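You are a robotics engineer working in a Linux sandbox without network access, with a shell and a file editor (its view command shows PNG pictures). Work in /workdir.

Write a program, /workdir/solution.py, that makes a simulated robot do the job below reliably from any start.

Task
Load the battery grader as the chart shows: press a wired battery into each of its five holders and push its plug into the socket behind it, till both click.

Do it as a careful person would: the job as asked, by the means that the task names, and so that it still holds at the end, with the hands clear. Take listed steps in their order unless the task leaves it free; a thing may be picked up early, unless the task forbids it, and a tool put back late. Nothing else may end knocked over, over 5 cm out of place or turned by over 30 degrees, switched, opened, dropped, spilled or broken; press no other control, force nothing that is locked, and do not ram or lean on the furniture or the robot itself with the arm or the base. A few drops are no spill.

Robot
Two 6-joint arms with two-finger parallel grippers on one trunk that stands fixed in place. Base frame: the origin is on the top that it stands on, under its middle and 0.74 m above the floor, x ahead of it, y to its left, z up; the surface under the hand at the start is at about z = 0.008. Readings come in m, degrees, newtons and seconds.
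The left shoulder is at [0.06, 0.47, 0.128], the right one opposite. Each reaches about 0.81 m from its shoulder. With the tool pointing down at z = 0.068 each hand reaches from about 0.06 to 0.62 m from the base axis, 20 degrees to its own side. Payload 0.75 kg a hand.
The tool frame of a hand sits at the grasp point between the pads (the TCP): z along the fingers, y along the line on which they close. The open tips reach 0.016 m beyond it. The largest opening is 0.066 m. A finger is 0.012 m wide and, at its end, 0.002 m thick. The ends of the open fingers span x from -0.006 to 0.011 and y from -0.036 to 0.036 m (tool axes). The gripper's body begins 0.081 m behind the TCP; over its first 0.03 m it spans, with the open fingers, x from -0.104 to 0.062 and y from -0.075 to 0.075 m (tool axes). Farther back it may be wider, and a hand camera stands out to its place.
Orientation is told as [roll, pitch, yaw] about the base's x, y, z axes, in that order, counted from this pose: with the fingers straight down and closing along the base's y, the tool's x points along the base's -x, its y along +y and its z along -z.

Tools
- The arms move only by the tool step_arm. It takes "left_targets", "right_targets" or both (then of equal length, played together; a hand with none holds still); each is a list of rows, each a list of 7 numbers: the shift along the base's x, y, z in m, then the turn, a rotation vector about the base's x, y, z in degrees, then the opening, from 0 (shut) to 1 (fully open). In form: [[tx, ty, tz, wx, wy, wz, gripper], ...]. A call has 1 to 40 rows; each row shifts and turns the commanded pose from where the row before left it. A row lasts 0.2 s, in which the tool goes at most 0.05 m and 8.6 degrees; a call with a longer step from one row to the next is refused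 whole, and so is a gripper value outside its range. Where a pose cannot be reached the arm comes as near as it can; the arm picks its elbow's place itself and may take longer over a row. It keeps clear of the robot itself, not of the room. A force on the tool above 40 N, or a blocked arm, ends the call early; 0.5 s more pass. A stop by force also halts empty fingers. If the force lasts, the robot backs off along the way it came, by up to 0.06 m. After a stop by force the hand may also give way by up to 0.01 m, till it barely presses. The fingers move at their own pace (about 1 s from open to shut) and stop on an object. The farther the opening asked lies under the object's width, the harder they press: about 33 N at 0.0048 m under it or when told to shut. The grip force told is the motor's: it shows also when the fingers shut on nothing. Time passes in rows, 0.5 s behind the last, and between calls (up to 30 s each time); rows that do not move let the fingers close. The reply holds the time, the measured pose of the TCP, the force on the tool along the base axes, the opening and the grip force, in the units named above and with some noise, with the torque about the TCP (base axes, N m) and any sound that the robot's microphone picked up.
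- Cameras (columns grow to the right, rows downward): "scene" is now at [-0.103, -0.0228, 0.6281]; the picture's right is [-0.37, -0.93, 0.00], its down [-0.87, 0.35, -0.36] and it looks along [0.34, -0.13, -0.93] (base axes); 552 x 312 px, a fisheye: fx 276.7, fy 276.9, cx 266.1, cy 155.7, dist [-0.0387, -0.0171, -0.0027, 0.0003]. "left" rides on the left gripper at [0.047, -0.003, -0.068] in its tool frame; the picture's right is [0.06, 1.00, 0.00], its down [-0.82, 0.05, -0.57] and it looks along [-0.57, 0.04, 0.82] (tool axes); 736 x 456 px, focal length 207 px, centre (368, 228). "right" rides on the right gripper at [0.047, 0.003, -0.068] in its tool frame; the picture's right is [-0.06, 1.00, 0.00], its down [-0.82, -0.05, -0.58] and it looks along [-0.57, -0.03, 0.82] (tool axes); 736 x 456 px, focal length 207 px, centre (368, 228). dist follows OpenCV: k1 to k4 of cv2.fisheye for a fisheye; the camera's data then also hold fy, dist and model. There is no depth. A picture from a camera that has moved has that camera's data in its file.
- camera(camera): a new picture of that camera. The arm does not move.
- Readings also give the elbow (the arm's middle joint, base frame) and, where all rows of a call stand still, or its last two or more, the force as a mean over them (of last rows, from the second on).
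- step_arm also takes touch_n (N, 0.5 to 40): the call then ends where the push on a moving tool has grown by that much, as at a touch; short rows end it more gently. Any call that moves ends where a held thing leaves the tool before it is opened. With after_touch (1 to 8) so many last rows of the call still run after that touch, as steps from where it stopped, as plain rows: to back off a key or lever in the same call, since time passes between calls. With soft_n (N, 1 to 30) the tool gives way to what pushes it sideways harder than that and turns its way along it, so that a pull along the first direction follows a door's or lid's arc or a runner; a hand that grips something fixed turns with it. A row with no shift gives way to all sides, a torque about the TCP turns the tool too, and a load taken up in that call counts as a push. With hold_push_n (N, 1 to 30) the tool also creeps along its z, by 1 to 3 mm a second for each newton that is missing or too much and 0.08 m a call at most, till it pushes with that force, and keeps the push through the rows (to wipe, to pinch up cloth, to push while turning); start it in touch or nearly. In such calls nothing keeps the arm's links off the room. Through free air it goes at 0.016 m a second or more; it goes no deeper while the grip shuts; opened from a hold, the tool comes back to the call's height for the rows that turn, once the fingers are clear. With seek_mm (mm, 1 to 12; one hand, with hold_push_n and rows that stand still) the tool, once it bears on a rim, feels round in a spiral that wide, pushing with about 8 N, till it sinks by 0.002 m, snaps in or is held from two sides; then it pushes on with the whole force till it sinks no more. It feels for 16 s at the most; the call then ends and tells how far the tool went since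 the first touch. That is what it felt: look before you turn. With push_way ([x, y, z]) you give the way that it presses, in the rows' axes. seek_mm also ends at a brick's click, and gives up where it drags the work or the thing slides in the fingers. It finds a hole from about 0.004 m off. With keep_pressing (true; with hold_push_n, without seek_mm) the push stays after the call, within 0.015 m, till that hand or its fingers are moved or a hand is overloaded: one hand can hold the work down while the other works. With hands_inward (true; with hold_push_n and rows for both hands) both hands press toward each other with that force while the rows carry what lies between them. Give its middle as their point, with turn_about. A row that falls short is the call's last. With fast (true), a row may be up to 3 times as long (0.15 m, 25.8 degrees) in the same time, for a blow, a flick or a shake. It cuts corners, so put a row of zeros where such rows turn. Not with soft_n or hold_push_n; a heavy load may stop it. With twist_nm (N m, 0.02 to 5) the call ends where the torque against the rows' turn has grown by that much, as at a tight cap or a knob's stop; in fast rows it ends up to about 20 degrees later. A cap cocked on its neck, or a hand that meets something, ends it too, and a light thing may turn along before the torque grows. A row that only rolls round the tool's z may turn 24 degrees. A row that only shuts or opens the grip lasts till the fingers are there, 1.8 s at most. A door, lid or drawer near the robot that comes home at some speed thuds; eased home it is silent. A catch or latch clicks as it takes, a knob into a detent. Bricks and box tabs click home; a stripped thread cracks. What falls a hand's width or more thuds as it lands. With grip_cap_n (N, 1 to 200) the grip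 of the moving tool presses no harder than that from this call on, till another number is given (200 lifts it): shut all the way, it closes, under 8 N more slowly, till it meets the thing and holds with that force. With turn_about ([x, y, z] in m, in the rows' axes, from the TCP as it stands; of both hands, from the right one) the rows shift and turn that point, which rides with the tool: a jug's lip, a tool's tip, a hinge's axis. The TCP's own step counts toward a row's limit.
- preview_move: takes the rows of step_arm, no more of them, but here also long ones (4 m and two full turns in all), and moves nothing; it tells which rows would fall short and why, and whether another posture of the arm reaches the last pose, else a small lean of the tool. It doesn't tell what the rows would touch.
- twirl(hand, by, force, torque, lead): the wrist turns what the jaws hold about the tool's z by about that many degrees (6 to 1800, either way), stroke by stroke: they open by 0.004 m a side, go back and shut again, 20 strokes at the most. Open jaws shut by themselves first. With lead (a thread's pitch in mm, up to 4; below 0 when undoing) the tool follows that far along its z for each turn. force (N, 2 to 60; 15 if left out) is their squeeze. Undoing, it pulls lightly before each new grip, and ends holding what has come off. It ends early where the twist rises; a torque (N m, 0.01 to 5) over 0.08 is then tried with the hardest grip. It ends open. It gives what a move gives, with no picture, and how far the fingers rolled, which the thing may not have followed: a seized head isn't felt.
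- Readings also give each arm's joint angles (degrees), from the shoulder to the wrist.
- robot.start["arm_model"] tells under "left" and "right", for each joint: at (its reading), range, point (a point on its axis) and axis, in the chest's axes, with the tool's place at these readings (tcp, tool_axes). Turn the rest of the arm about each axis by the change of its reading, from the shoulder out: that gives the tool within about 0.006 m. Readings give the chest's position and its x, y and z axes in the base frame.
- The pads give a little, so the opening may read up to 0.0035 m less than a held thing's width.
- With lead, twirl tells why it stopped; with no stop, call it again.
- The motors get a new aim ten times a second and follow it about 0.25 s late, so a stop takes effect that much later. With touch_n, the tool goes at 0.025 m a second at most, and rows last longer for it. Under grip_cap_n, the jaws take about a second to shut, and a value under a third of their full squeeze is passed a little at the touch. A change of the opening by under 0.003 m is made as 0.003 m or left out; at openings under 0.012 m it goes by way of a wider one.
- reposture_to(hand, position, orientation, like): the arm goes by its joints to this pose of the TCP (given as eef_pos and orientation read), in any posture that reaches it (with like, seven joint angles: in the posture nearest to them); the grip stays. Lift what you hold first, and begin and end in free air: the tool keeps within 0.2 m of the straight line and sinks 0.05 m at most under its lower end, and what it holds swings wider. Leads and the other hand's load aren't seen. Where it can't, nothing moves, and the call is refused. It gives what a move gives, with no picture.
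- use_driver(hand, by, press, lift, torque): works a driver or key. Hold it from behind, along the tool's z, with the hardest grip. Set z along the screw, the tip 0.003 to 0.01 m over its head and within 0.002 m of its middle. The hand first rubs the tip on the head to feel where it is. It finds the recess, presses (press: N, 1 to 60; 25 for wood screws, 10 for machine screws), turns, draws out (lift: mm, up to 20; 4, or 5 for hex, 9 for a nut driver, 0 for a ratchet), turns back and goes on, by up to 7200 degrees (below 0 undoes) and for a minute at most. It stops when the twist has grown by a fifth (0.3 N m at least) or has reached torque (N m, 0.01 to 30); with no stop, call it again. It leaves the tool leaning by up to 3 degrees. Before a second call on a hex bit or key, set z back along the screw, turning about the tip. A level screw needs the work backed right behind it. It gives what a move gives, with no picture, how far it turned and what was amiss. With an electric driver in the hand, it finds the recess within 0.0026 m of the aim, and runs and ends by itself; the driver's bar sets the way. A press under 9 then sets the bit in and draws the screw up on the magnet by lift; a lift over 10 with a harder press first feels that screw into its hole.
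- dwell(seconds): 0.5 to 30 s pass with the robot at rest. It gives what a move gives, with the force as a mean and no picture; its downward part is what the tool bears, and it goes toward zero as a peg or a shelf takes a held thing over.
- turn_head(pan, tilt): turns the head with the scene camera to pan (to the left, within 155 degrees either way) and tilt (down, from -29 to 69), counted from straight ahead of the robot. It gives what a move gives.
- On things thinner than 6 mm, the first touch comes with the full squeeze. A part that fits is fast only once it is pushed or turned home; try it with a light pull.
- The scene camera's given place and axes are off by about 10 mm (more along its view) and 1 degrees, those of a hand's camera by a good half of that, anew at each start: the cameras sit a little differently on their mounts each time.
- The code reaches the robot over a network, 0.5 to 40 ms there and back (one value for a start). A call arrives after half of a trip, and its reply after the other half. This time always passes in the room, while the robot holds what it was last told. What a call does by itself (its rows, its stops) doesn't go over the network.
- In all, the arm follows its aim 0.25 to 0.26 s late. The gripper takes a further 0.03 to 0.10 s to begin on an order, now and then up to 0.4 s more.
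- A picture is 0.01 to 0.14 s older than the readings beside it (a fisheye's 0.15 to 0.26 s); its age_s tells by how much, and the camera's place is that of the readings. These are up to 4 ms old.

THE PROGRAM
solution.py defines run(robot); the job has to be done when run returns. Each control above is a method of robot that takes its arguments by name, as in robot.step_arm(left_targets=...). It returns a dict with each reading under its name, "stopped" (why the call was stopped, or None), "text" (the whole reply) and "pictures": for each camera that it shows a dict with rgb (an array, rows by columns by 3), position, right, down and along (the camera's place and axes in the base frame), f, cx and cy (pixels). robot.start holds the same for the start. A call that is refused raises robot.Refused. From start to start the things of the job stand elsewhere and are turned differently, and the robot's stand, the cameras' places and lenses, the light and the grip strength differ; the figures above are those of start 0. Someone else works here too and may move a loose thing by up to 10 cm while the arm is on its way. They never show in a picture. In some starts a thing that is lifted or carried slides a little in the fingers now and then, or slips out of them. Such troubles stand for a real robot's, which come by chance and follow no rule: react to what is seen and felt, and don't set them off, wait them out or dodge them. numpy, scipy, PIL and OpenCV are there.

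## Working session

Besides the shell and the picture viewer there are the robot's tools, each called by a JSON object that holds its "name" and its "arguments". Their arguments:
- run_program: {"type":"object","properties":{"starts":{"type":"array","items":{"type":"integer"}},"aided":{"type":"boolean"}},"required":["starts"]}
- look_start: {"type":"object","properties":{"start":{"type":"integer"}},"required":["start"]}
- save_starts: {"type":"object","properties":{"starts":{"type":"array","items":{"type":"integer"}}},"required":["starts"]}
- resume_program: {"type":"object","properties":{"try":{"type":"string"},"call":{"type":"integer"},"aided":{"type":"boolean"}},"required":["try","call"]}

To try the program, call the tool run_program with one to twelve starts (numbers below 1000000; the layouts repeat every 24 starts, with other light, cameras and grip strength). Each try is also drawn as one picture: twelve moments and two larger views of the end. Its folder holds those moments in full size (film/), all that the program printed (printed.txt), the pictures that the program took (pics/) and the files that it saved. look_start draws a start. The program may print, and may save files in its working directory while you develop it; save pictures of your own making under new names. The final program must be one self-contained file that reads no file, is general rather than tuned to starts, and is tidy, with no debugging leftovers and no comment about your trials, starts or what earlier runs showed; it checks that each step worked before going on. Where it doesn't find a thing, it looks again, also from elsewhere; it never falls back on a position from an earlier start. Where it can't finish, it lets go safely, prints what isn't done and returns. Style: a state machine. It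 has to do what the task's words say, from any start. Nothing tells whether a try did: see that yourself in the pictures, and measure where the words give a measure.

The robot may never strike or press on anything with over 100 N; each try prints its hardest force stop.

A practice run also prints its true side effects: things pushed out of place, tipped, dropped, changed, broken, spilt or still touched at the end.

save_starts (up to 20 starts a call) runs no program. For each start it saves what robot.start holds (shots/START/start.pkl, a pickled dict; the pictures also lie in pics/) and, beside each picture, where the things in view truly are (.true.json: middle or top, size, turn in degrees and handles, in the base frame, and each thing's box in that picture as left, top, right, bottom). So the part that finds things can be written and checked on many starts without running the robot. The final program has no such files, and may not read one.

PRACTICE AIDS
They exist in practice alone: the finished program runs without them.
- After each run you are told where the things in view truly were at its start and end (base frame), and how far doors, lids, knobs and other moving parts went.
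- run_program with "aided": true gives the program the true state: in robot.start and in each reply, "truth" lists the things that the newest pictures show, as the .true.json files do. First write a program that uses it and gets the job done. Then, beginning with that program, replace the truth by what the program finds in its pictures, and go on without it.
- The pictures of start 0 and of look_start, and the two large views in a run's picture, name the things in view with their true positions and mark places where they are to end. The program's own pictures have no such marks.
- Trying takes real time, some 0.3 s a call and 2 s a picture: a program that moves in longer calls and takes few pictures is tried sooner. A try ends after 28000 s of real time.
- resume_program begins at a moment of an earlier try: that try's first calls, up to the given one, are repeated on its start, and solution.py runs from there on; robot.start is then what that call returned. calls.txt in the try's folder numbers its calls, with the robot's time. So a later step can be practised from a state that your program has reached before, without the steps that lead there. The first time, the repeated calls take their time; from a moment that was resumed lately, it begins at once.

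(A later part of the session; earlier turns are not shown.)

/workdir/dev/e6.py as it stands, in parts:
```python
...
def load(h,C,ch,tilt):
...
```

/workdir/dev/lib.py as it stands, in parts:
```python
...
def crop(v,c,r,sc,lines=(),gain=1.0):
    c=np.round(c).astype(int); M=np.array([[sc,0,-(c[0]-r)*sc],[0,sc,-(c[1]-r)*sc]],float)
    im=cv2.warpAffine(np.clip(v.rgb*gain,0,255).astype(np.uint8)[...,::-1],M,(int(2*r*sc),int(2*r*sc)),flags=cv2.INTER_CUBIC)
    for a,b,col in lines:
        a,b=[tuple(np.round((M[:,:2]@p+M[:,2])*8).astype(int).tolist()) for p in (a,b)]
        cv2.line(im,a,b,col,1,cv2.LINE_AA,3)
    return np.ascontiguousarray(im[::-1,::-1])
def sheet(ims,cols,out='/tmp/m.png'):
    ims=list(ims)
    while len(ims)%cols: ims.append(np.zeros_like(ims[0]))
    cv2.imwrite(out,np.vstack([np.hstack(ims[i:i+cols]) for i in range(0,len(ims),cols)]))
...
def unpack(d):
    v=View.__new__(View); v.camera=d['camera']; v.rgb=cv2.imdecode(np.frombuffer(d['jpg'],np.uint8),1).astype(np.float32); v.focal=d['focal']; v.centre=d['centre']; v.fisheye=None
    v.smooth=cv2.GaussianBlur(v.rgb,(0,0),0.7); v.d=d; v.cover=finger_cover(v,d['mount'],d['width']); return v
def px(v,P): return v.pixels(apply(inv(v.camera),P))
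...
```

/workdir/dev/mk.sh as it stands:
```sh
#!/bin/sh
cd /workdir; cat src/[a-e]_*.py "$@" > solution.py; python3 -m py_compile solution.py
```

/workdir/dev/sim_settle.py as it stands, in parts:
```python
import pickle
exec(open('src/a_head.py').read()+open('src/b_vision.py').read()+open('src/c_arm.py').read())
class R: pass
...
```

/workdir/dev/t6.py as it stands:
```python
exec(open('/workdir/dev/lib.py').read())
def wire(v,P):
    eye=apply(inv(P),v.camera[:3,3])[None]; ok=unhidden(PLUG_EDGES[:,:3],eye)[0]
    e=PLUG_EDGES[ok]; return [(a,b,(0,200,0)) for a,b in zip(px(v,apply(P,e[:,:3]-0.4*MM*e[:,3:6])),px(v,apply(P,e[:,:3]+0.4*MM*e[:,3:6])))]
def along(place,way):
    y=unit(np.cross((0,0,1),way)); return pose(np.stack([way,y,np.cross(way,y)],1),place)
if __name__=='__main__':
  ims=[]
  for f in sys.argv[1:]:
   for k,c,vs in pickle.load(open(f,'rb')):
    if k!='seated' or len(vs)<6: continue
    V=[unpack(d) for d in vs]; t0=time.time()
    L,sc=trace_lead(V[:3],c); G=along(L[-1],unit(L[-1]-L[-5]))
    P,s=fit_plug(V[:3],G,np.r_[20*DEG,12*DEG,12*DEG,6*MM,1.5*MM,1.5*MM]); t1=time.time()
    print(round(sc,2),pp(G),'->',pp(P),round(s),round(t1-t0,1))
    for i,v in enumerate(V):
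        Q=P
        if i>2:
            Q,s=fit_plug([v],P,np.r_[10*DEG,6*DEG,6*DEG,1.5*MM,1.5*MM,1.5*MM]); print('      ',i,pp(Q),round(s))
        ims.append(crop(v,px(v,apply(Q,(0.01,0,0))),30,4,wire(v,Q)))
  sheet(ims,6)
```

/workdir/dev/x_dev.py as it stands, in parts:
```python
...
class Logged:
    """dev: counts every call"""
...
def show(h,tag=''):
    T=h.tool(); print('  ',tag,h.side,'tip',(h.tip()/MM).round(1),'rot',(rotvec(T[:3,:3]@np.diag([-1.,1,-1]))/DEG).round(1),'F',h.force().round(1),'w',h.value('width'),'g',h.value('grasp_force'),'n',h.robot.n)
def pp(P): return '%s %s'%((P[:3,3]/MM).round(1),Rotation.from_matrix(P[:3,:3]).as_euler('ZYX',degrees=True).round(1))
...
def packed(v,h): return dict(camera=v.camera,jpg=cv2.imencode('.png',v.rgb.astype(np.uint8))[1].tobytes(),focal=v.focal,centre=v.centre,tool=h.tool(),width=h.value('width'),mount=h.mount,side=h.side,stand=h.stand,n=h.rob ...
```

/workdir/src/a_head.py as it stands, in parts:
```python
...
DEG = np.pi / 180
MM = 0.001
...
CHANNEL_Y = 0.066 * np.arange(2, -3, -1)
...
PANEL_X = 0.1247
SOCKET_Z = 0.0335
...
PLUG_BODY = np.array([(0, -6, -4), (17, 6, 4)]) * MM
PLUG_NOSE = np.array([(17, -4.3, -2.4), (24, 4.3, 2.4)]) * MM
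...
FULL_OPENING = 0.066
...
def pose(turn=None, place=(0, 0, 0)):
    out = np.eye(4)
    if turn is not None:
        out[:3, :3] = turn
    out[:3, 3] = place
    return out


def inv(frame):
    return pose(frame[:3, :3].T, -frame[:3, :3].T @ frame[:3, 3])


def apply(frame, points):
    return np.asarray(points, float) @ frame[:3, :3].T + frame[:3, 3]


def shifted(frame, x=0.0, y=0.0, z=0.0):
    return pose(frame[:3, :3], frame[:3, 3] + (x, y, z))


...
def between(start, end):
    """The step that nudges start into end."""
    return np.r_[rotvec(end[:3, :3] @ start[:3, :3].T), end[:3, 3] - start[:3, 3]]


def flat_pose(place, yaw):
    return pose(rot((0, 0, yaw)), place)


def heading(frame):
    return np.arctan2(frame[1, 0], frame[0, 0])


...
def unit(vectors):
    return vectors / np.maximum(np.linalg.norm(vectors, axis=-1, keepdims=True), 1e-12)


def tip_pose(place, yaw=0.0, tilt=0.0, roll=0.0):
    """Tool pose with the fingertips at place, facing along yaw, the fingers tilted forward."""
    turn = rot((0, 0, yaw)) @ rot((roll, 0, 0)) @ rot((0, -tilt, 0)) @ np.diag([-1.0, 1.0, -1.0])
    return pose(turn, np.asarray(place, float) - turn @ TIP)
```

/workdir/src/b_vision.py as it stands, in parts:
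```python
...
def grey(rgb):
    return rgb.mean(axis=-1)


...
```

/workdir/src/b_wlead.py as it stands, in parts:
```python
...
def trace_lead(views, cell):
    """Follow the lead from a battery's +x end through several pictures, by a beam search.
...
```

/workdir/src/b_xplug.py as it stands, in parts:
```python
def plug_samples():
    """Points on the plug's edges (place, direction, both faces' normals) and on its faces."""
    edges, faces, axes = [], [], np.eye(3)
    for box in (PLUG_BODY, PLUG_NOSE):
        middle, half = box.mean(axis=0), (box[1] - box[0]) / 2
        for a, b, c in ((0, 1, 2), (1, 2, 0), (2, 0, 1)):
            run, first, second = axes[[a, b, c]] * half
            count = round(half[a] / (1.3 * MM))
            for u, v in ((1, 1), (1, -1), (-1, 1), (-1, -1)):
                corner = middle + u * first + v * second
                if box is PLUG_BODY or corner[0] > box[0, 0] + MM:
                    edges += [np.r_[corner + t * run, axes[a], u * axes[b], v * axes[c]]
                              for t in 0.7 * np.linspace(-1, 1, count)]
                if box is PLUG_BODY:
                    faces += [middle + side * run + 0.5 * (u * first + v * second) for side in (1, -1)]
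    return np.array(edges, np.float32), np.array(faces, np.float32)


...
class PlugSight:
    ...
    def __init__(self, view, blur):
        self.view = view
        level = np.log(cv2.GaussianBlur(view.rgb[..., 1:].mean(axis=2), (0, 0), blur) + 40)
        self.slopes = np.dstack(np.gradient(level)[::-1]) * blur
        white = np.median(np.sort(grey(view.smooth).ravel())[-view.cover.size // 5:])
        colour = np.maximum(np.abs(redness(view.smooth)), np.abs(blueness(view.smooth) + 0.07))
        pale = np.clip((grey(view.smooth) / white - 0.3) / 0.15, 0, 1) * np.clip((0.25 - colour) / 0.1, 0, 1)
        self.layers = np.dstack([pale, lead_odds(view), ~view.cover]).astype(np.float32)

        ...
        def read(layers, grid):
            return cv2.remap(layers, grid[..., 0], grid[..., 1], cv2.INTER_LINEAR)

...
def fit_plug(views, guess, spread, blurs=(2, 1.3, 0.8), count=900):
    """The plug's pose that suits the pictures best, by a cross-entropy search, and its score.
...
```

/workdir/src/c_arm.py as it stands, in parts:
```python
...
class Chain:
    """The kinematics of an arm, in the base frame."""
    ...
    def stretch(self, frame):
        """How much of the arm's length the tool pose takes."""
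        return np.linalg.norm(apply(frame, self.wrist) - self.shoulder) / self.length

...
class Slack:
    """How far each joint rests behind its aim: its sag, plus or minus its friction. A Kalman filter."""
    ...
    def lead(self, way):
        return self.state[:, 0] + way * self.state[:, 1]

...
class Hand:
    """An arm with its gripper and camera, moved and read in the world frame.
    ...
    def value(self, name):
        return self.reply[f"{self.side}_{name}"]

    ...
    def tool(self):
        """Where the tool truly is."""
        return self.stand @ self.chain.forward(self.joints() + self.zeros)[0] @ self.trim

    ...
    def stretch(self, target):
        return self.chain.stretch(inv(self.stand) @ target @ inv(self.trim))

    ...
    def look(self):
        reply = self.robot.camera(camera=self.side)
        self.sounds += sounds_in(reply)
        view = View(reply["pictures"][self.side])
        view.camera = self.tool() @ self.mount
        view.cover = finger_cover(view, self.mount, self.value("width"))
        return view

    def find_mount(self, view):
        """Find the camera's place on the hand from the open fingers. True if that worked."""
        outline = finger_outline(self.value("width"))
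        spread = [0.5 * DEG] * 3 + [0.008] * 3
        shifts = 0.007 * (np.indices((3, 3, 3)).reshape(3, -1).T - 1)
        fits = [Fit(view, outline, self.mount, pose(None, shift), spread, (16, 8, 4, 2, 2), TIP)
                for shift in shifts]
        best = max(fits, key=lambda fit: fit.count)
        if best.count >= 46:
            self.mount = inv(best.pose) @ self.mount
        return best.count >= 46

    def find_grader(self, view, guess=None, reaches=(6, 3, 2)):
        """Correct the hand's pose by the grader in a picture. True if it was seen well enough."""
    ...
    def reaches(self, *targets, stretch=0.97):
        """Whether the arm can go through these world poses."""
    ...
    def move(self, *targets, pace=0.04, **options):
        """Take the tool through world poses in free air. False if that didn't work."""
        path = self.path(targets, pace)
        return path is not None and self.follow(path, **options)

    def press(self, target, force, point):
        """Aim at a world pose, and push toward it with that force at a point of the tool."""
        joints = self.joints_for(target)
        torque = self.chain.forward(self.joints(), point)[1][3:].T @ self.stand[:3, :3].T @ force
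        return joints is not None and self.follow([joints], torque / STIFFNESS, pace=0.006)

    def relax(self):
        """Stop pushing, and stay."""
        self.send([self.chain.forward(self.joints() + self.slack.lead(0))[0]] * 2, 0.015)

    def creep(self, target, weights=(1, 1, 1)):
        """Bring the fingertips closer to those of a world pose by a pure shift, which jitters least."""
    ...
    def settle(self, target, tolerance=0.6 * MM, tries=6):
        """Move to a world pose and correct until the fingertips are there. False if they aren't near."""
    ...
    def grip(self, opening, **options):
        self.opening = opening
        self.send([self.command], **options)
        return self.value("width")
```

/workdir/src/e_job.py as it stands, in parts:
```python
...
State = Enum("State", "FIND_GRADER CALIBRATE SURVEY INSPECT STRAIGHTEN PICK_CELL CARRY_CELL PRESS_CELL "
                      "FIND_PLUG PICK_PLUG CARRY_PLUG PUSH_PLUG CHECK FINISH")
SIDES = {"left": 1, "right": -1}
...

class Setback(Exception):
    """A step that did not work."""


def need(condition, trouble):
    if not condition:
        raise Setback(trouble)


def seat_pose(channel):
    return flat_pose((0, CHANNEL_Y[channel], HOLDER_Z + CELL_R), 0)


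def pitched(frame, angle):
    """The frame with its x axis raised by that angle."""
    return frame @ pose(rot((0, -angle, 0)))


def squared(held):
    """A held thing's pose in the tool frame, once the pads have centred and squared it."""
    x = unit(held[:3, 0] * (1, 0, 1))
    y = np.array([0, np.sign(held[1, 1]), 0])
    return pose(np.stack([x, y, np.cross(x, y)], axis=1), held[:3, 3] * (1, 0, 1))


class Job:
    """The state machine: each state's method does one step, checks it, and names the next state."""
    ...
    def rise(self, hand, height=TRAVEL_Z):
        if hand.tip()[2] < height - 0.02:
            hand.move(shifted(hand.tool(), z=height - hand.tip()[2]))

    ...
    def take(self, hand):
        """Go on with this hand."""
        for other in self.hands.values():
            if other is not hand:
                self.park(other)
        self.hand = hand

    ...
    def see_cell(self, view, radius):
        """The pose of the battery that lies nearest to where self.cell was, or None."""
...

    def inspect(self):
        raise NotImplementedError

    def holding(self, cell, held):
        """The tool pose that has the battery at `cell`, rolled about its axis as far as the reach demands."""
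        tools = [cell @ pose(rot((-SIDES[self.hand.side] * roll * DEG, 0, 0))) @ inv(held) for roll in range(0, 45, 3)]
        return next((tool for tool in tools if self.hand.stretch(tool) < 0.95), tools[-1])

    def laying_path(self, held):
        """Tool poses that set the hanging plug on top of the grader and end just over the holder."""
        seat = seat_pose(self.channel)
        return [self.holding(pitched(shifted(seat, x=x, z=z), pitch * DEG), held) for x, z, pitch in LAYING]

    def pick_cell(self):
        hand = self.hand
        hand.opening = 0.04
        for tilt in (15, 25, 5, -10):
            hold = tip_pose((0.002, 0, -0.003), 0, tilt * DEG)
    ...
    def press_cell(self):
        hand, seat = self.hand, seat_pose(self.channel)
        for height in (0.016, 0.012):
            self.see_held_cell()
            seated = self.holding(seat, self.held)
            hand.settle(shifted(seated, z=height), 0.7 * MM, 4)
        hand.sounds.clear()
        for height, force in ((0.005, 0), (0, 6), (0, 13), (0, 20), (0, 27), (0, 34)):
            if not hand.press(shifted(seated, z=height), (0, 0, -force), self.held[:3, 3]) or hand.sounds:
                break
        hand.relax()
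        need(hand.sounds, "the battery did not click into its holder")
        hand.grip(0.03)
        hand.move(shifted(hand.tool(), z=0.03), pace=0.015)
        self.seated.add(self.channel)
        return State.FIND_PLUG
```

View /tmp/m.png

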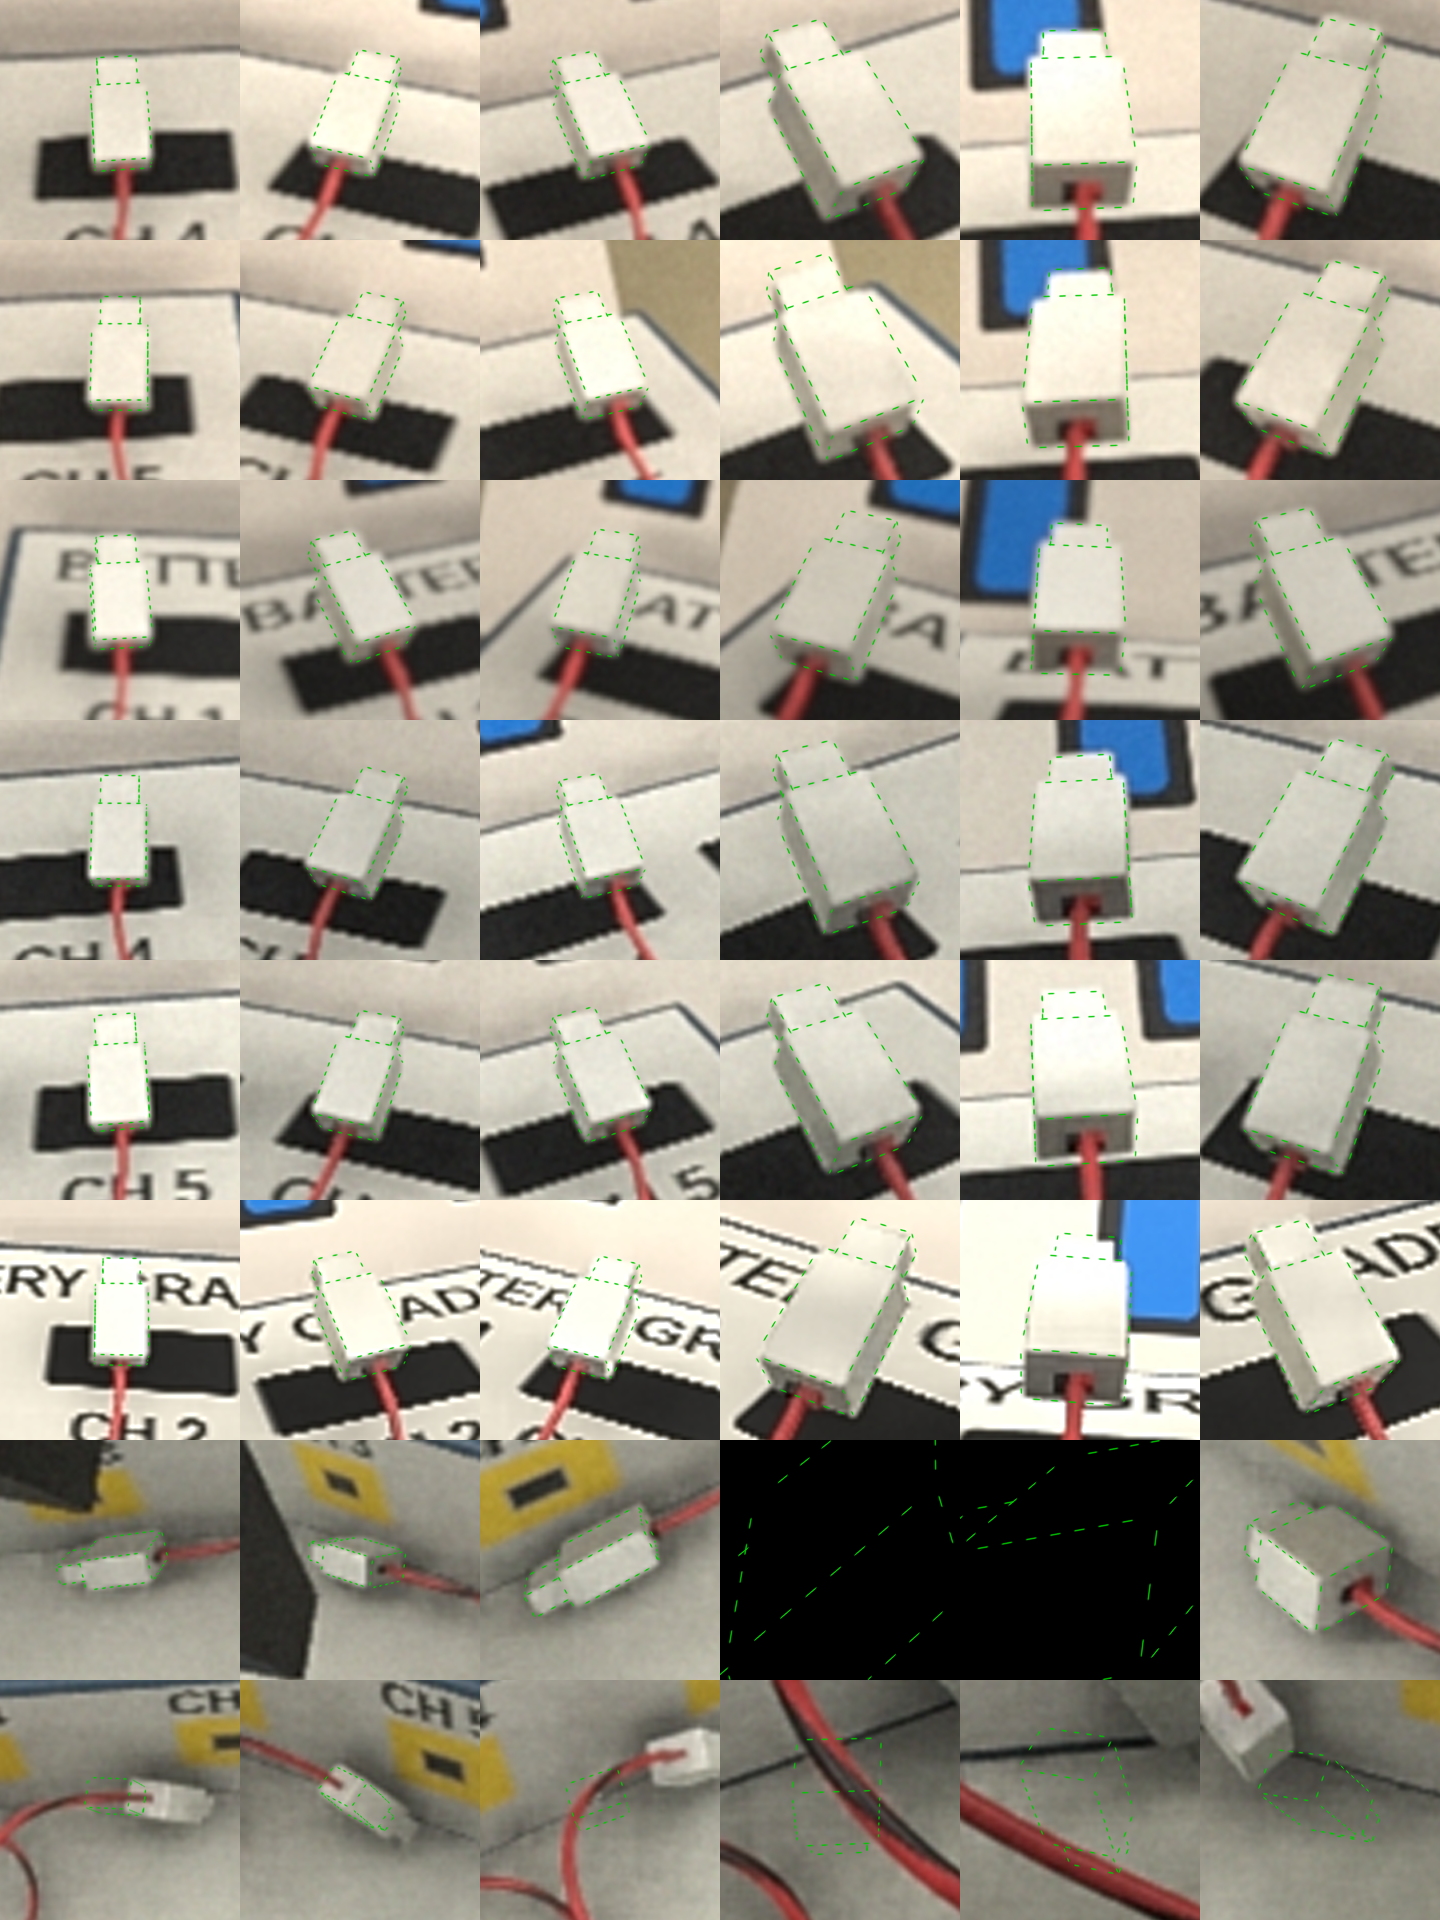

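```bash
cd /workdir && python3 - <<'E'
s=open('src/a_head.py').read()
s=s.replace('''def heading(frame):''','''def pointing(place, way):
    """The pose at place whose x axis runs along way, and whose y axis is level."""
    side = unit(np.cross((0, 0, 1), way))
    return pose(np.stack([unit(way), side, np.cross(unit(way), side)], axis=1), place)


def heading(frame):''')
open('src/a_head.py','w').write(s)
s=open('src/c_arm.py').read()
s=s.replace('''    def find_mount(self, view):''','''    def look_from(self, target):
        """A picture from a world pose, or from as near as the arm's length allows; None if it can't go."""
        toward = apply(self.stand, self.chain.shoulder) - apply(target, self.chain.wrist)
        excess = max(self.stretch(target) - 0.95, 0) * self.chain.length
        target = shifted(target, *(1.2 * excess * unit(toward * (1, 1, 0))))
        if not (self.reaches(target) and self.move(target)):
            return None
        view = self.look()
        self.find_grader(view)
        return view

    def find_mount(self, view):''')
open('src/c_arm.py','w').write(s)
s=open('src/e_job.py').read()
s=s.replace('''def pitched(frame, angle):''','''def socket_pose(channel):
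    """The pose of a plug that is home."""
    return flat_pose((PANEL_X - PLUG_BODY[1, 0], CHANNEL_Y[channel], SOCKET_Z), 0)


def pitched(frame, angle):''')
s=s.replace('''        self.seated.add(self.channel)
        return State.FIND_PLUG
''','''        self.seated.add(self.channel)
        return State.SURVEY if len(self.seated) < 5 else State.FIND_PLUG

    def find_plug(self):
        """Follow the next seated battery's lead to its plug."""
        self.channel = next(channel for channel in (0, 1, 4, 3, 2) if channel in self.seated - self.plugged)
        y = CHANNEL_Y[self.channel]
        self.take(min(self.hands.values(), key=lambda hand: hand.stretch(socket_pose(self.channel) @ PLUG_HOLD)))
        hand = self.hand
        hand.opening = FULL_OPENING
        self.rise(hand, 0.13)
        views = [hand.look_from(tip_pose((x, y + SIDES[hand.side] * aside, z), SIDES[hand.side] * yaw * DEG, tilt * DEG))
                 for x, aside, z, yaw, tilt in ((0.09, -0.02, 0.12, 20, 20), (0.08, 0.0, 0.14, 0, 12), (0.09, 0.03, 0.12, -25, 20))]
        views = [view for view in views if view is not None]
        need(len(views) > 1, "the lead cannot be looked at")
        self.lead, score = trace_lead(views, seat_pose(self.channel))
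        self.plug, fit = fit_plug(views, pointing(self.lead[-1], self.lead[-1] - self.lead[-5]),
                                  np.r_[20 * DEG, 12 * DEG, 12 * DEG, 6 * MM, 1.5 * MM, 1.5 * MM])
        note("plug", len(views), round(score, 2), pp(self.plug), round(fit))
        keep("plug", self.plug, views)
        need(fit > 60, "the plug is not in sight")
        return State.PICK_PLUG

    def pick_plug(self):
        hand = self.hand
        hand.opening = 0.03
        grasp = self.plug @ PLUG_HOLD
        back = pose(None, (0, 0, -0.02))
        need(hand.reaches(shifted(grasp @ back, z=0.03), grasp), "the plug is out of reach")
        need(hand.move(shifted(grasp @ back, z=0.03), grasp @ back), "the way to the plug is blocked")
        for gap in (0.008, 0):
            view = hand.look()
            plug, fit = fit_plug([view], self.plug, np.r_[5 * DEG, 4 * DEG, 4 * DEG, 1.5 * MM, 1.5 * MM, 1.5 * MM])
            note("pregrasp", pp(plug), round(fit))
            keep("pregrasp", plug, [view])
            need(fit > 40, "the plug is no longer where it was")
            self.plug, hand.opening = plug, 0.024
            hand.settle(plug @ PLUG_HOLD @ pose(None, (0, 0, -gap)), 1 * MM, 4)
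        need(0.009 < hand.grip(0) < 0.0135, "the fingers missed the plug")
        self.held = squared(inv(hand.tool()) @ self.plug)
        return State.CARRY_PLUG

    def see_held_plug(self, doubt):
        """Find how the plug now lies in the hand."""
        hand = self.hand
        need(0.009 < hand.value("width") < 0.0135, "the plug has slipped out")
        view = hand.look()
        seen = hand.find_grader(view)
        view.camera = hand.mount
        held, fit = fit_plug([view], self.held, doubt * np.r_[0.5 * DEG, 5 * DEG, 0.5 * DEG, 1.5 * MM, 0.2 * MM, 1.5 * MM])
        note("held plug", seen, hand.last_fit.count, (between(self.held, held) * np.r_[[1 / DEG] * 3, [1 / MM] * 3]).round(1), pp(PLUG_HOLD @ held), round(fit))
        keep("held", held, [view])
        need(fit > 30, "the plug is not seen between the fingers")
        self.held = held

    def carry_plug(self):
        """Bring the plug in front of its socket, turned so that the lead bows toward the finished side."""
        hand, socket = self.hand, socket_pose(self.channel)
        side = 1 if self.channel < 3 else -1
        path = [pitched(flat_pose((x, CHANNEL_Y[self.channel] + side * y, z), -side * yaw * DEG), pitch * DEG) @ inv(self.held)
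                for x, y, z, yaw, pitch in ((0.125, 0.008, 0.078, 20, 15), (0.088, 0.008, 0.07, 20, 5), (0.088, 0, 0.04, 0, 0))]
        need(hand.move(*path, pace=0.012), "the way to the socket is blocked")
        self.see_held_plug(1)
        return State.PUSH_PLUG

    def push_plug(self):
        hand, socket = self.hand, socket_pose(self.channel)
        for gap in (0.012, 0.0095):
            hand.settle(shifted(socket, x=-gap) @ inv(self.held), 0.5 * MM, 4)
            self.see_held_plug(0.5)
        home = socket @ inv(self.held)
        hand.settle(shifted(home, x=-0.0085), 0.4 * MM, 4)
        hand.sounds.clear()
        for gap in (0.006, 0.0035):
            hand.creep(shifted(home, x=-gap))
            note("creep", pp(inv(socket) @ hand.tool() @ self.held), hand.force().round(1))
        for force in (5, 11, 17, 23, 29):
            if hand.sounds or not hand.press(home, (force, 0, 0), apply(self.held, (0.02, 0, 0))):
                break
            note("press", pp(inv(socket) @ hand.tool() @ self.held), hand.force().round(1))
        keep("pushed", socket, [hand.look()])
        hand.relax()
        need(hand.sounds, "the plug did not click into its socket")
        hand.grip(0.022)
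        hand.move(hand.tool() @ pose(None, (0, 0, -0.03)), pace=0.015)
        keep("home", socket, [hand.look()])
        self.plugged.add(self.channel)
        return State.FIND_PLUG if self.seated - self.plugged else None
''')
s=s.replace('''

class Setback''','''
PLUG_HOLD = tip_pose((0.0085, 0, -0.0025), 0, 30 * DEG)


class Setback''')
s=s.replace('''    def inspect(self):
        raise NotImplementedError
''','''    def inspect(self):
        """Find the end of the battery from which its lead leaves."""
        hand, (x, y) = self.hand, self.cell[:2, 3]
        hand.opening = FULL_OPENING
        views = [hand.look_from(tip_pose((x + ahead, y + aside, 0.15), 0, tilt * DEG)) for ahead, aside, tilt in ((0.10, 0.05, 10), (0.06, -0.05, 5))]
        views = [view for view in views if view is not None]
        need(views, "the battery cannot be looked at")
        cell = self.see_cell(views[-1], 0.12)
        need(cell is not None, "the battery is no longer where it was")
        ends = [cell, cell @ flat_pose((0, 0, 0), np.pi)]
        traces = [trace_lead(views, end) for end in ends]
        best = int(traces[1][1] > traces[0][1])
        self.cell, self.lead = ends[best], traces[best][0]
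        note("cell", len(views), pp(self.cell), [round(t[1], 2) for t in traces], self.lead[-1].round(3))
        keep("table", self.cell, views)
        return State.PICK_CELL
''')
open('src/e_job.py','w').write(s)
E
cat > dev/drv.py <<'E'
import copy
DATA=[]; JOB=None; SAVED={}
def note(*a): print('   ',*a)
def keep(tag,P,views): DATA.append((tag,P,[packed(v,JOB.hand) for v in views]))
def frozen(job,state):
    d={k:v for k,v in job.__dict__.items() if k not in('robot','hands','hand')}
    hs={}
    for s,h in job.hands.items():
        e={k:v for k,v in h.__dict__.items() if k not in('robot','chain','slack','last_fit')}
        e['reply']={k:v for k,v in h.reply.items() if k not in('pictures','truth')}
        hs[s]=(e,copy.deepcopy(h.chain.__dict__),copy.deepcopy(h.slack.__dict__))
    return pickle.dumps((state.name,d,hs,job.hand.side))
def thawed(robot,blob):
    name,d,hs,side=pickle.loads(blob); job=Job.__new__(Job); job.__dict__.update(d); job.robot=robot; job.hands={}
    for s,(e,c,k) in hs.items():
        h=Hand.__new__(Hand); h.__dict__.update(e); h.robot=robot; h.chain=Chain.__new__(Chain); h.chain.__dict__.update(c); h.slack=Slack(); h.slack.__dict__.update(k); job.hands[s]=h
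    job.hand=job.hands[side]; return job,State[name]
def run(robot):
    global JOB
    if 'RESUME' in globals(): JOB,state=thawed(Logged(robot,RESUME[0]),zlib.decompress(base64.b64decode(RESUME[1])))
    else: JOB,state=Job(Logged(robot)),State.FIND_GRADER
    job=JOB; fails=0
    try:
        while state and fails<1:
            print(state.name,job.robot.n,job.hand.side,job.channel); SAVED[job.robot.n]=frozen(job,state)
            try: state=getattr(job,state.name.lower())()
            except Setback as e:
                print('SETBACK',e); show(job.hand); fails+=1; job.hand.relax(); job.hand.grip(0.035); state=State.SURVEY
    finally: pickle.dump(DATA,open('data.pkl','wb')); pickle.dump(SAVED,open('states.pkl','wb'))
E
cat > dev/res.py <<'E'
import pickle,zlib,base64,sys
b=pickle.load(open(f'/workdir/runs/{sys.argv[1]}/states.pkl','rb'))[int(sys.argv[2])]
open('/tmp/res.py','w').write('RESUME=(%d,%r)\n'%(int(sys.argv[2]),base64.b64encode(zlib.compress(b)).decode()))
E
dev/mk.sh dev/x_dev.py dev/drv.py
```

```text
(no output)
```

{"name": "run_program", "arguments": {"starts": [0]}}

```text
start 0: the program ran to its end; ended at 305 s after 266 calls; force stops 0; side effects: none; picture: runs/025_start0/film.png
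truly, at the start (base frame, m): red battery lead middle [0.414, 0.308, 0.003]; wired battery middle [0.315, 0.32, 0.009], turned -101.0 degrees; white lead plug middle [0.491, 0.286, 0.004], turned -101.0 degrees; red battery lead middle [0.394, 0.239, 0.003]; wired battery middle [0.296, 0.263, 0.009], turned -99.0 degrees; white lead plug middle [0.474, 0.236, 0.004], turned -99.0 degrees; red battery lead middle [0.24, 0.18, 0.003]; wired battery middle [0.147, 0.142, 0.009], turned -72.0 degrees; white lead plug middle [0.318, 0.197, 0.004], turned -72.0 degrees; red battery lead middle [0.465, -0.386, 0.003]; wired battery middle [0.364, -0.386, 0.009], turned -85.0 degrees; white lead plug middle [0.543, -0.369, 0.004], turned -85.0 degrees; red battery lead middle [0.284, -0.376, 0.003]; wired battery middle [0.197, -0.326, 0.009], turned -125.0 degrees; white lead plug middle [0.344, -0.429, 0.004], turned -125.0 degrees; loading chart middle [0.658, -0.058, 0.133], turned -88.0 degrees
truly, at the end (base frame, m): red battery lead middle [0.399, 0.073, 0.022]; wired battery middle [0.331, 0.052, 0.021], turned -90.0 degrees; white lead plug middle [0.445, 0.054, 0.035], turned -100.0 degrees; red battery lead middle [0.424, -0.025, 0.042]; wired battery middle [0.331, -0.014, 0.021], turned -90.0 degrees; red battery lead middle [0.424, -0.067, 0.04]; wired battery middle [0.331, -0.08, 0.021], turned -90.0 degrees; red battery lead middle [0.424, -0.225, 0.041]; wired battery middle [0.331, -0.212, 0.021], turned -90.0 degrees; white lead plug middle [0.492, -0.222, 0.083], turned -96.0 degrees; red battery lead middle [0.424, -0.136, 0.042]; wired battery middle [0.331, -0.146, 0.021], turned -90.0 degrees; white lead plug middle [0.492, -0.143, 0.083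], turned -87.0 degrees; loading chart middle [0.658, -0.058, 0.133], turned -88.0 degrees
FIND_GRADER 0 left None
CALIBRATE 4 left None
SURVEY 24 right None
INSPECT 28 left 2
    cell 2 [-177.2  224.4    7.1] [18.2  0.9 -0. ] [np.float64(0.45), np.float64(0.0)] [-0.02   0.274 -0.002]
PICK_CELL 34 left 2
CARRY_CELL 46 left 2
PRESS_CELL 49 left 2
   [61] ['heard: snap']
SURVEY 64 left 2
INSPECT 67 right 3
    cell 2 [-132.8 -245.4    6. ] [-35.3  -0.4  -0. ] [np.float64(0.49), np.float64(0.0)] [ 0.006 -0.345 -0.002]
PICK_CELL 73 right 3
CARRY_CELL 81 right 3
PRESS_CELL 84 right 3
   [97] ['heard: snap']
SURVEY 100 right 3
INSPECT 104 right 4
    cell 2 [  34.4 -305.2    5.7] [5.5 1.2 0.1] [np.float64(0.46), np.float64(0.0)] [ 0.204 -0.289 -0.001]
PICK_CELL 110 right 4
CARRY_CELL 121 right 4
PRESS_CELL 124 right 4
   [133] ['heard: snap']
SURVEY 136 right 4
INSPECT 140 left 1
    cell 2 [-25.6 341.9   7.1] [-8.7  0.2  0. ] [np.float64(0.44), np.float64(0.0)] [ 0.134  0.317 -0.   ]
PICK_CELL 146 left 1
CARRY_CELL 158 left 1
PRESS_CELL 161 left 1
   [173] ['heard: snap']
SURVEY 176 left 1
INSPECT 180 left 0
    cell 2 [-14.2 400.1   6.1] [-10.7   1.3   0. ] [np.float64(0.46), np.float64(0.0)] [ 0.152  0.367 -0.002]
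PICK_CELL 186 left 0
CARRY_CELL 200 left 0
PRESS_CELL 203 left 0
   [214] ['heard: snap']
FIND_PLUG 217 left 0
    plug 3 0.55 [151.6 136.2  76.3] [  2.4 -27.2   4.6] 151
PICK_PLUG 227 left 0
    pregrasp [151.  136.5  77.7] [  4.3 -26.8   4. ] 121
    pregrasp [150.8 136.4  78. ] [  5.6 -28.5   3.7] 99
CARRY_PLUG 239 left 0
    held plug True 74 [ 0.1 -2.  -0.2  0.5  0.  -0.7] [-1.   0.   1.3] [ 0.1 -1.8 -0.2] 58
PUSH_PLUG 241 left 0
    held plug True 57 [-0.  -1.9 -0.1  0.2 -0.  -0.2] [-1.3  0.   1.4] [ 0.2 -3.6 -0.3] 68
    held plug True 59 [ 0.1  0.1 -0.1  0.1 -0.1 -0.1] [-1.4 -0.1  1.4] [ 0.3 -3.5 -0.4] 66
    creep [-6.9 -0.3  2.1] [ 0.3 -0.4  0.3] [-4.5  5.2  3.9]
    creep [-6.4 -1.4  2.1] [ 0.2 -0.5  0. ] [-6.2  5.6  5.2]
    press [-6.3 -1.5  2.1] [-0.3  0.2  0.3] [-17.7  12.4   9.4]
    press [-6.2 -1.6  2.1] [-0.4  0.4  0.4] [-23.   12.5   8.5]
    press [-6.1 -1.9  2. ] [-0.1  0.4  0.3] [-27.6  11.9   6.7]
    press [-5.5 -1.6  1.8] [-0.2  0.4  0.4] [-32.1  11.    5.6]
   [262] ['stopped in row 3 (left hand): the arm was blocked; the commanded pose is now the measured one']
SETBACK the plug did not click into its socket
    left tip [111.8 131.8  31.3] rot [  0.8 -26.   -0.3] F [-4.9  6.8  0.7] w 0.0109 g 32.8 n 264
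```

```bash
cd /workdir && cat > dev/v1.py <<'E'
import sys
sys.argv,args=sys.argv[:1],sys.argv[1:]
__name__='x'
exec(open('/workdir/dev/t6.py').read())
D=pickle.load(open(f'/workdir/runs/{args[0]}/data.pkl','rb')); tags=args[1].split(','); ims=[]
r=int(args[2]) if len(args)>2 else 45
for tag,P,vs in D:
    if tag in tags:
        for d in vs:
            v=unpack(d); ims.append(crop(v,px(v,apply(P,(0.01,0,0))),r,190/r,wire(v,P)))
lo=int(args[3]) if len(args)>3 else 0
sheet(ims[lo:lo+20],min(5,len(ims)))
E
python3 dev/v1.py 025_start0 pregrasp,held,pushed; ls runs/025_start0/pics | tail -5; tail -32 runs/025_start0/calls.txt | cut -c1-220
```

```text
280_left.png
285_left.json
285_left.png
298_left.json
298_left.png
235 273.3 s camera
236 274.6 s step_arm
237 275.5 s step_arm
238 276.4 s step_arm
239 277.3 s step_arm
240 280.9 s step_arm
241 280.9 s camera
242 282.2 s step_arm
243 283.2 s step_arm
244 284.1 s step_arm
245 285.0 s step_arm
246 285.0 s camera
247 286.3 s step_arm
248 287.2 s step_arm
249 288.1 s step_arm
250 289.1 s step_arm
251 289.1 s camera
252 290.4 s step_arm
253 291.3 s step_arm
254 292.2 s step_arm
255 293.1 s step_arm
256 294.0 s step_arm
257 295.0 s step_arm
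258 296.5 s step_arm
259 298.0 s step_arm
260 299.5 s step_arm
261 301.0 s step_arm
262 302.1 s step_arm
263 302.1 s camera
264 303.0 s step_arm
265 303.9 s step_arm
266 305.4 s step_arm
```

View /tmp/m.png

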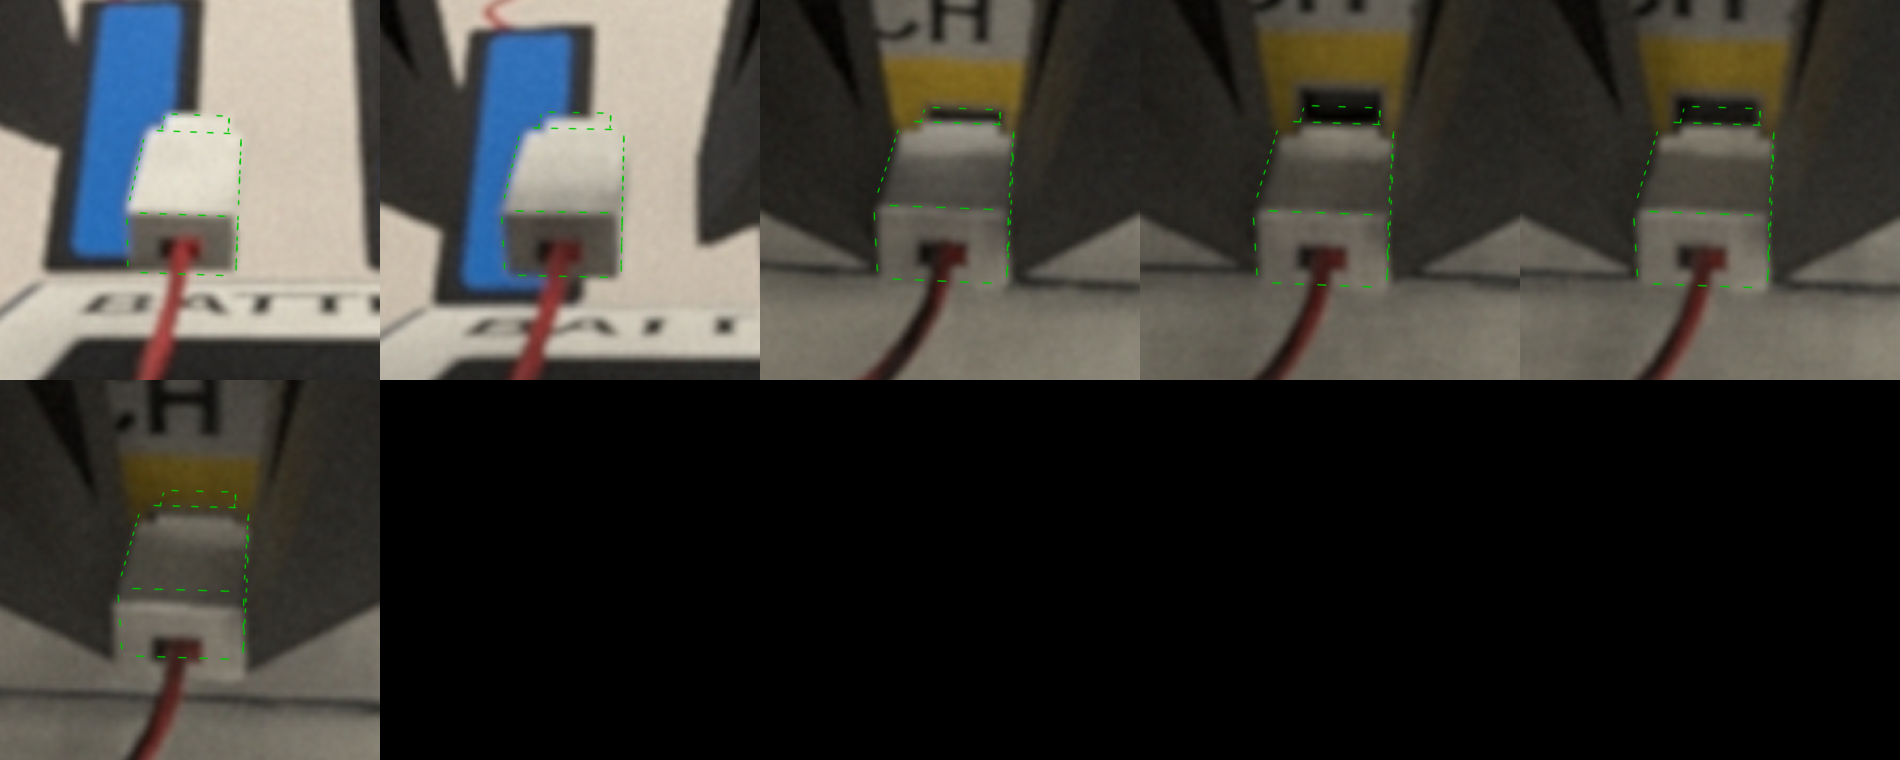

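```bash
cd /workdir && python3 - <<'E'
s=open('src/b_xplug.py').read()
s=s.replace('''                if box is PLUG_BODY:
                    faces += [middle + side * run + 0.5 * (u * first + v * second) for side in (1, -1)]
''','''                inward = (0.5 * (u * first + v * second) + (box is PLUG_NOSE and a > 0) * axes[0] * 1.2 * MM)
                faces += [middle + side * run + inward for side in (1, -1)]
''')
s=s.replace("np.clip((grey(view.smooth) / white - 0.3) / 0.15, 0, 1)","np.clip((grey(view.smooth) / white - 0.2) / 0.15, 0, 1)")
open('src/b_xplug.py','w').write(s)
E
cat > /tmp/a.py <<'E'
__name__='x'
exec(open('/workdir/dev/t6.py').read())
D=pickle.load(open('/workdir/runs/025_start0/data.pkl','rb')); ims=[]
HOLD=tip_pose((0.0085, 0, -0.0025), 0, 30 * DEG)
for tag,P,vs in D:
    if tag=='held':
        v=unpack(vs[0]); Q,s=fit_plug([v],inv(HOLD),np.r_[0.5 * DEG, 5 * DEG, 0.5 * DEG, 1.5 * MM, 0.2 * MM, 1.5 * MM]); print(pp(HOLD@Q),s)
        c=px(v,apply(Q,(0.008,0,0)))
        ims+=[crop(v,c,26,11,wire(v,Q),1.8),crop(v,c,26,11,(),1.8)]
sheet(ims[::2]+ims[1::2],3)
E
python3 /tmp/a.py
```

```text
[-1.   0.   1.1] [ 0.1  1.9 -0.1] 30.74218085711687
[-1.4  0.   1.5] [-0.1  2.1  0. ] 42.06926453322657
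[-0.8  0.1  0.8] [0.7 8.8 0.8] 63.28568159972842
```

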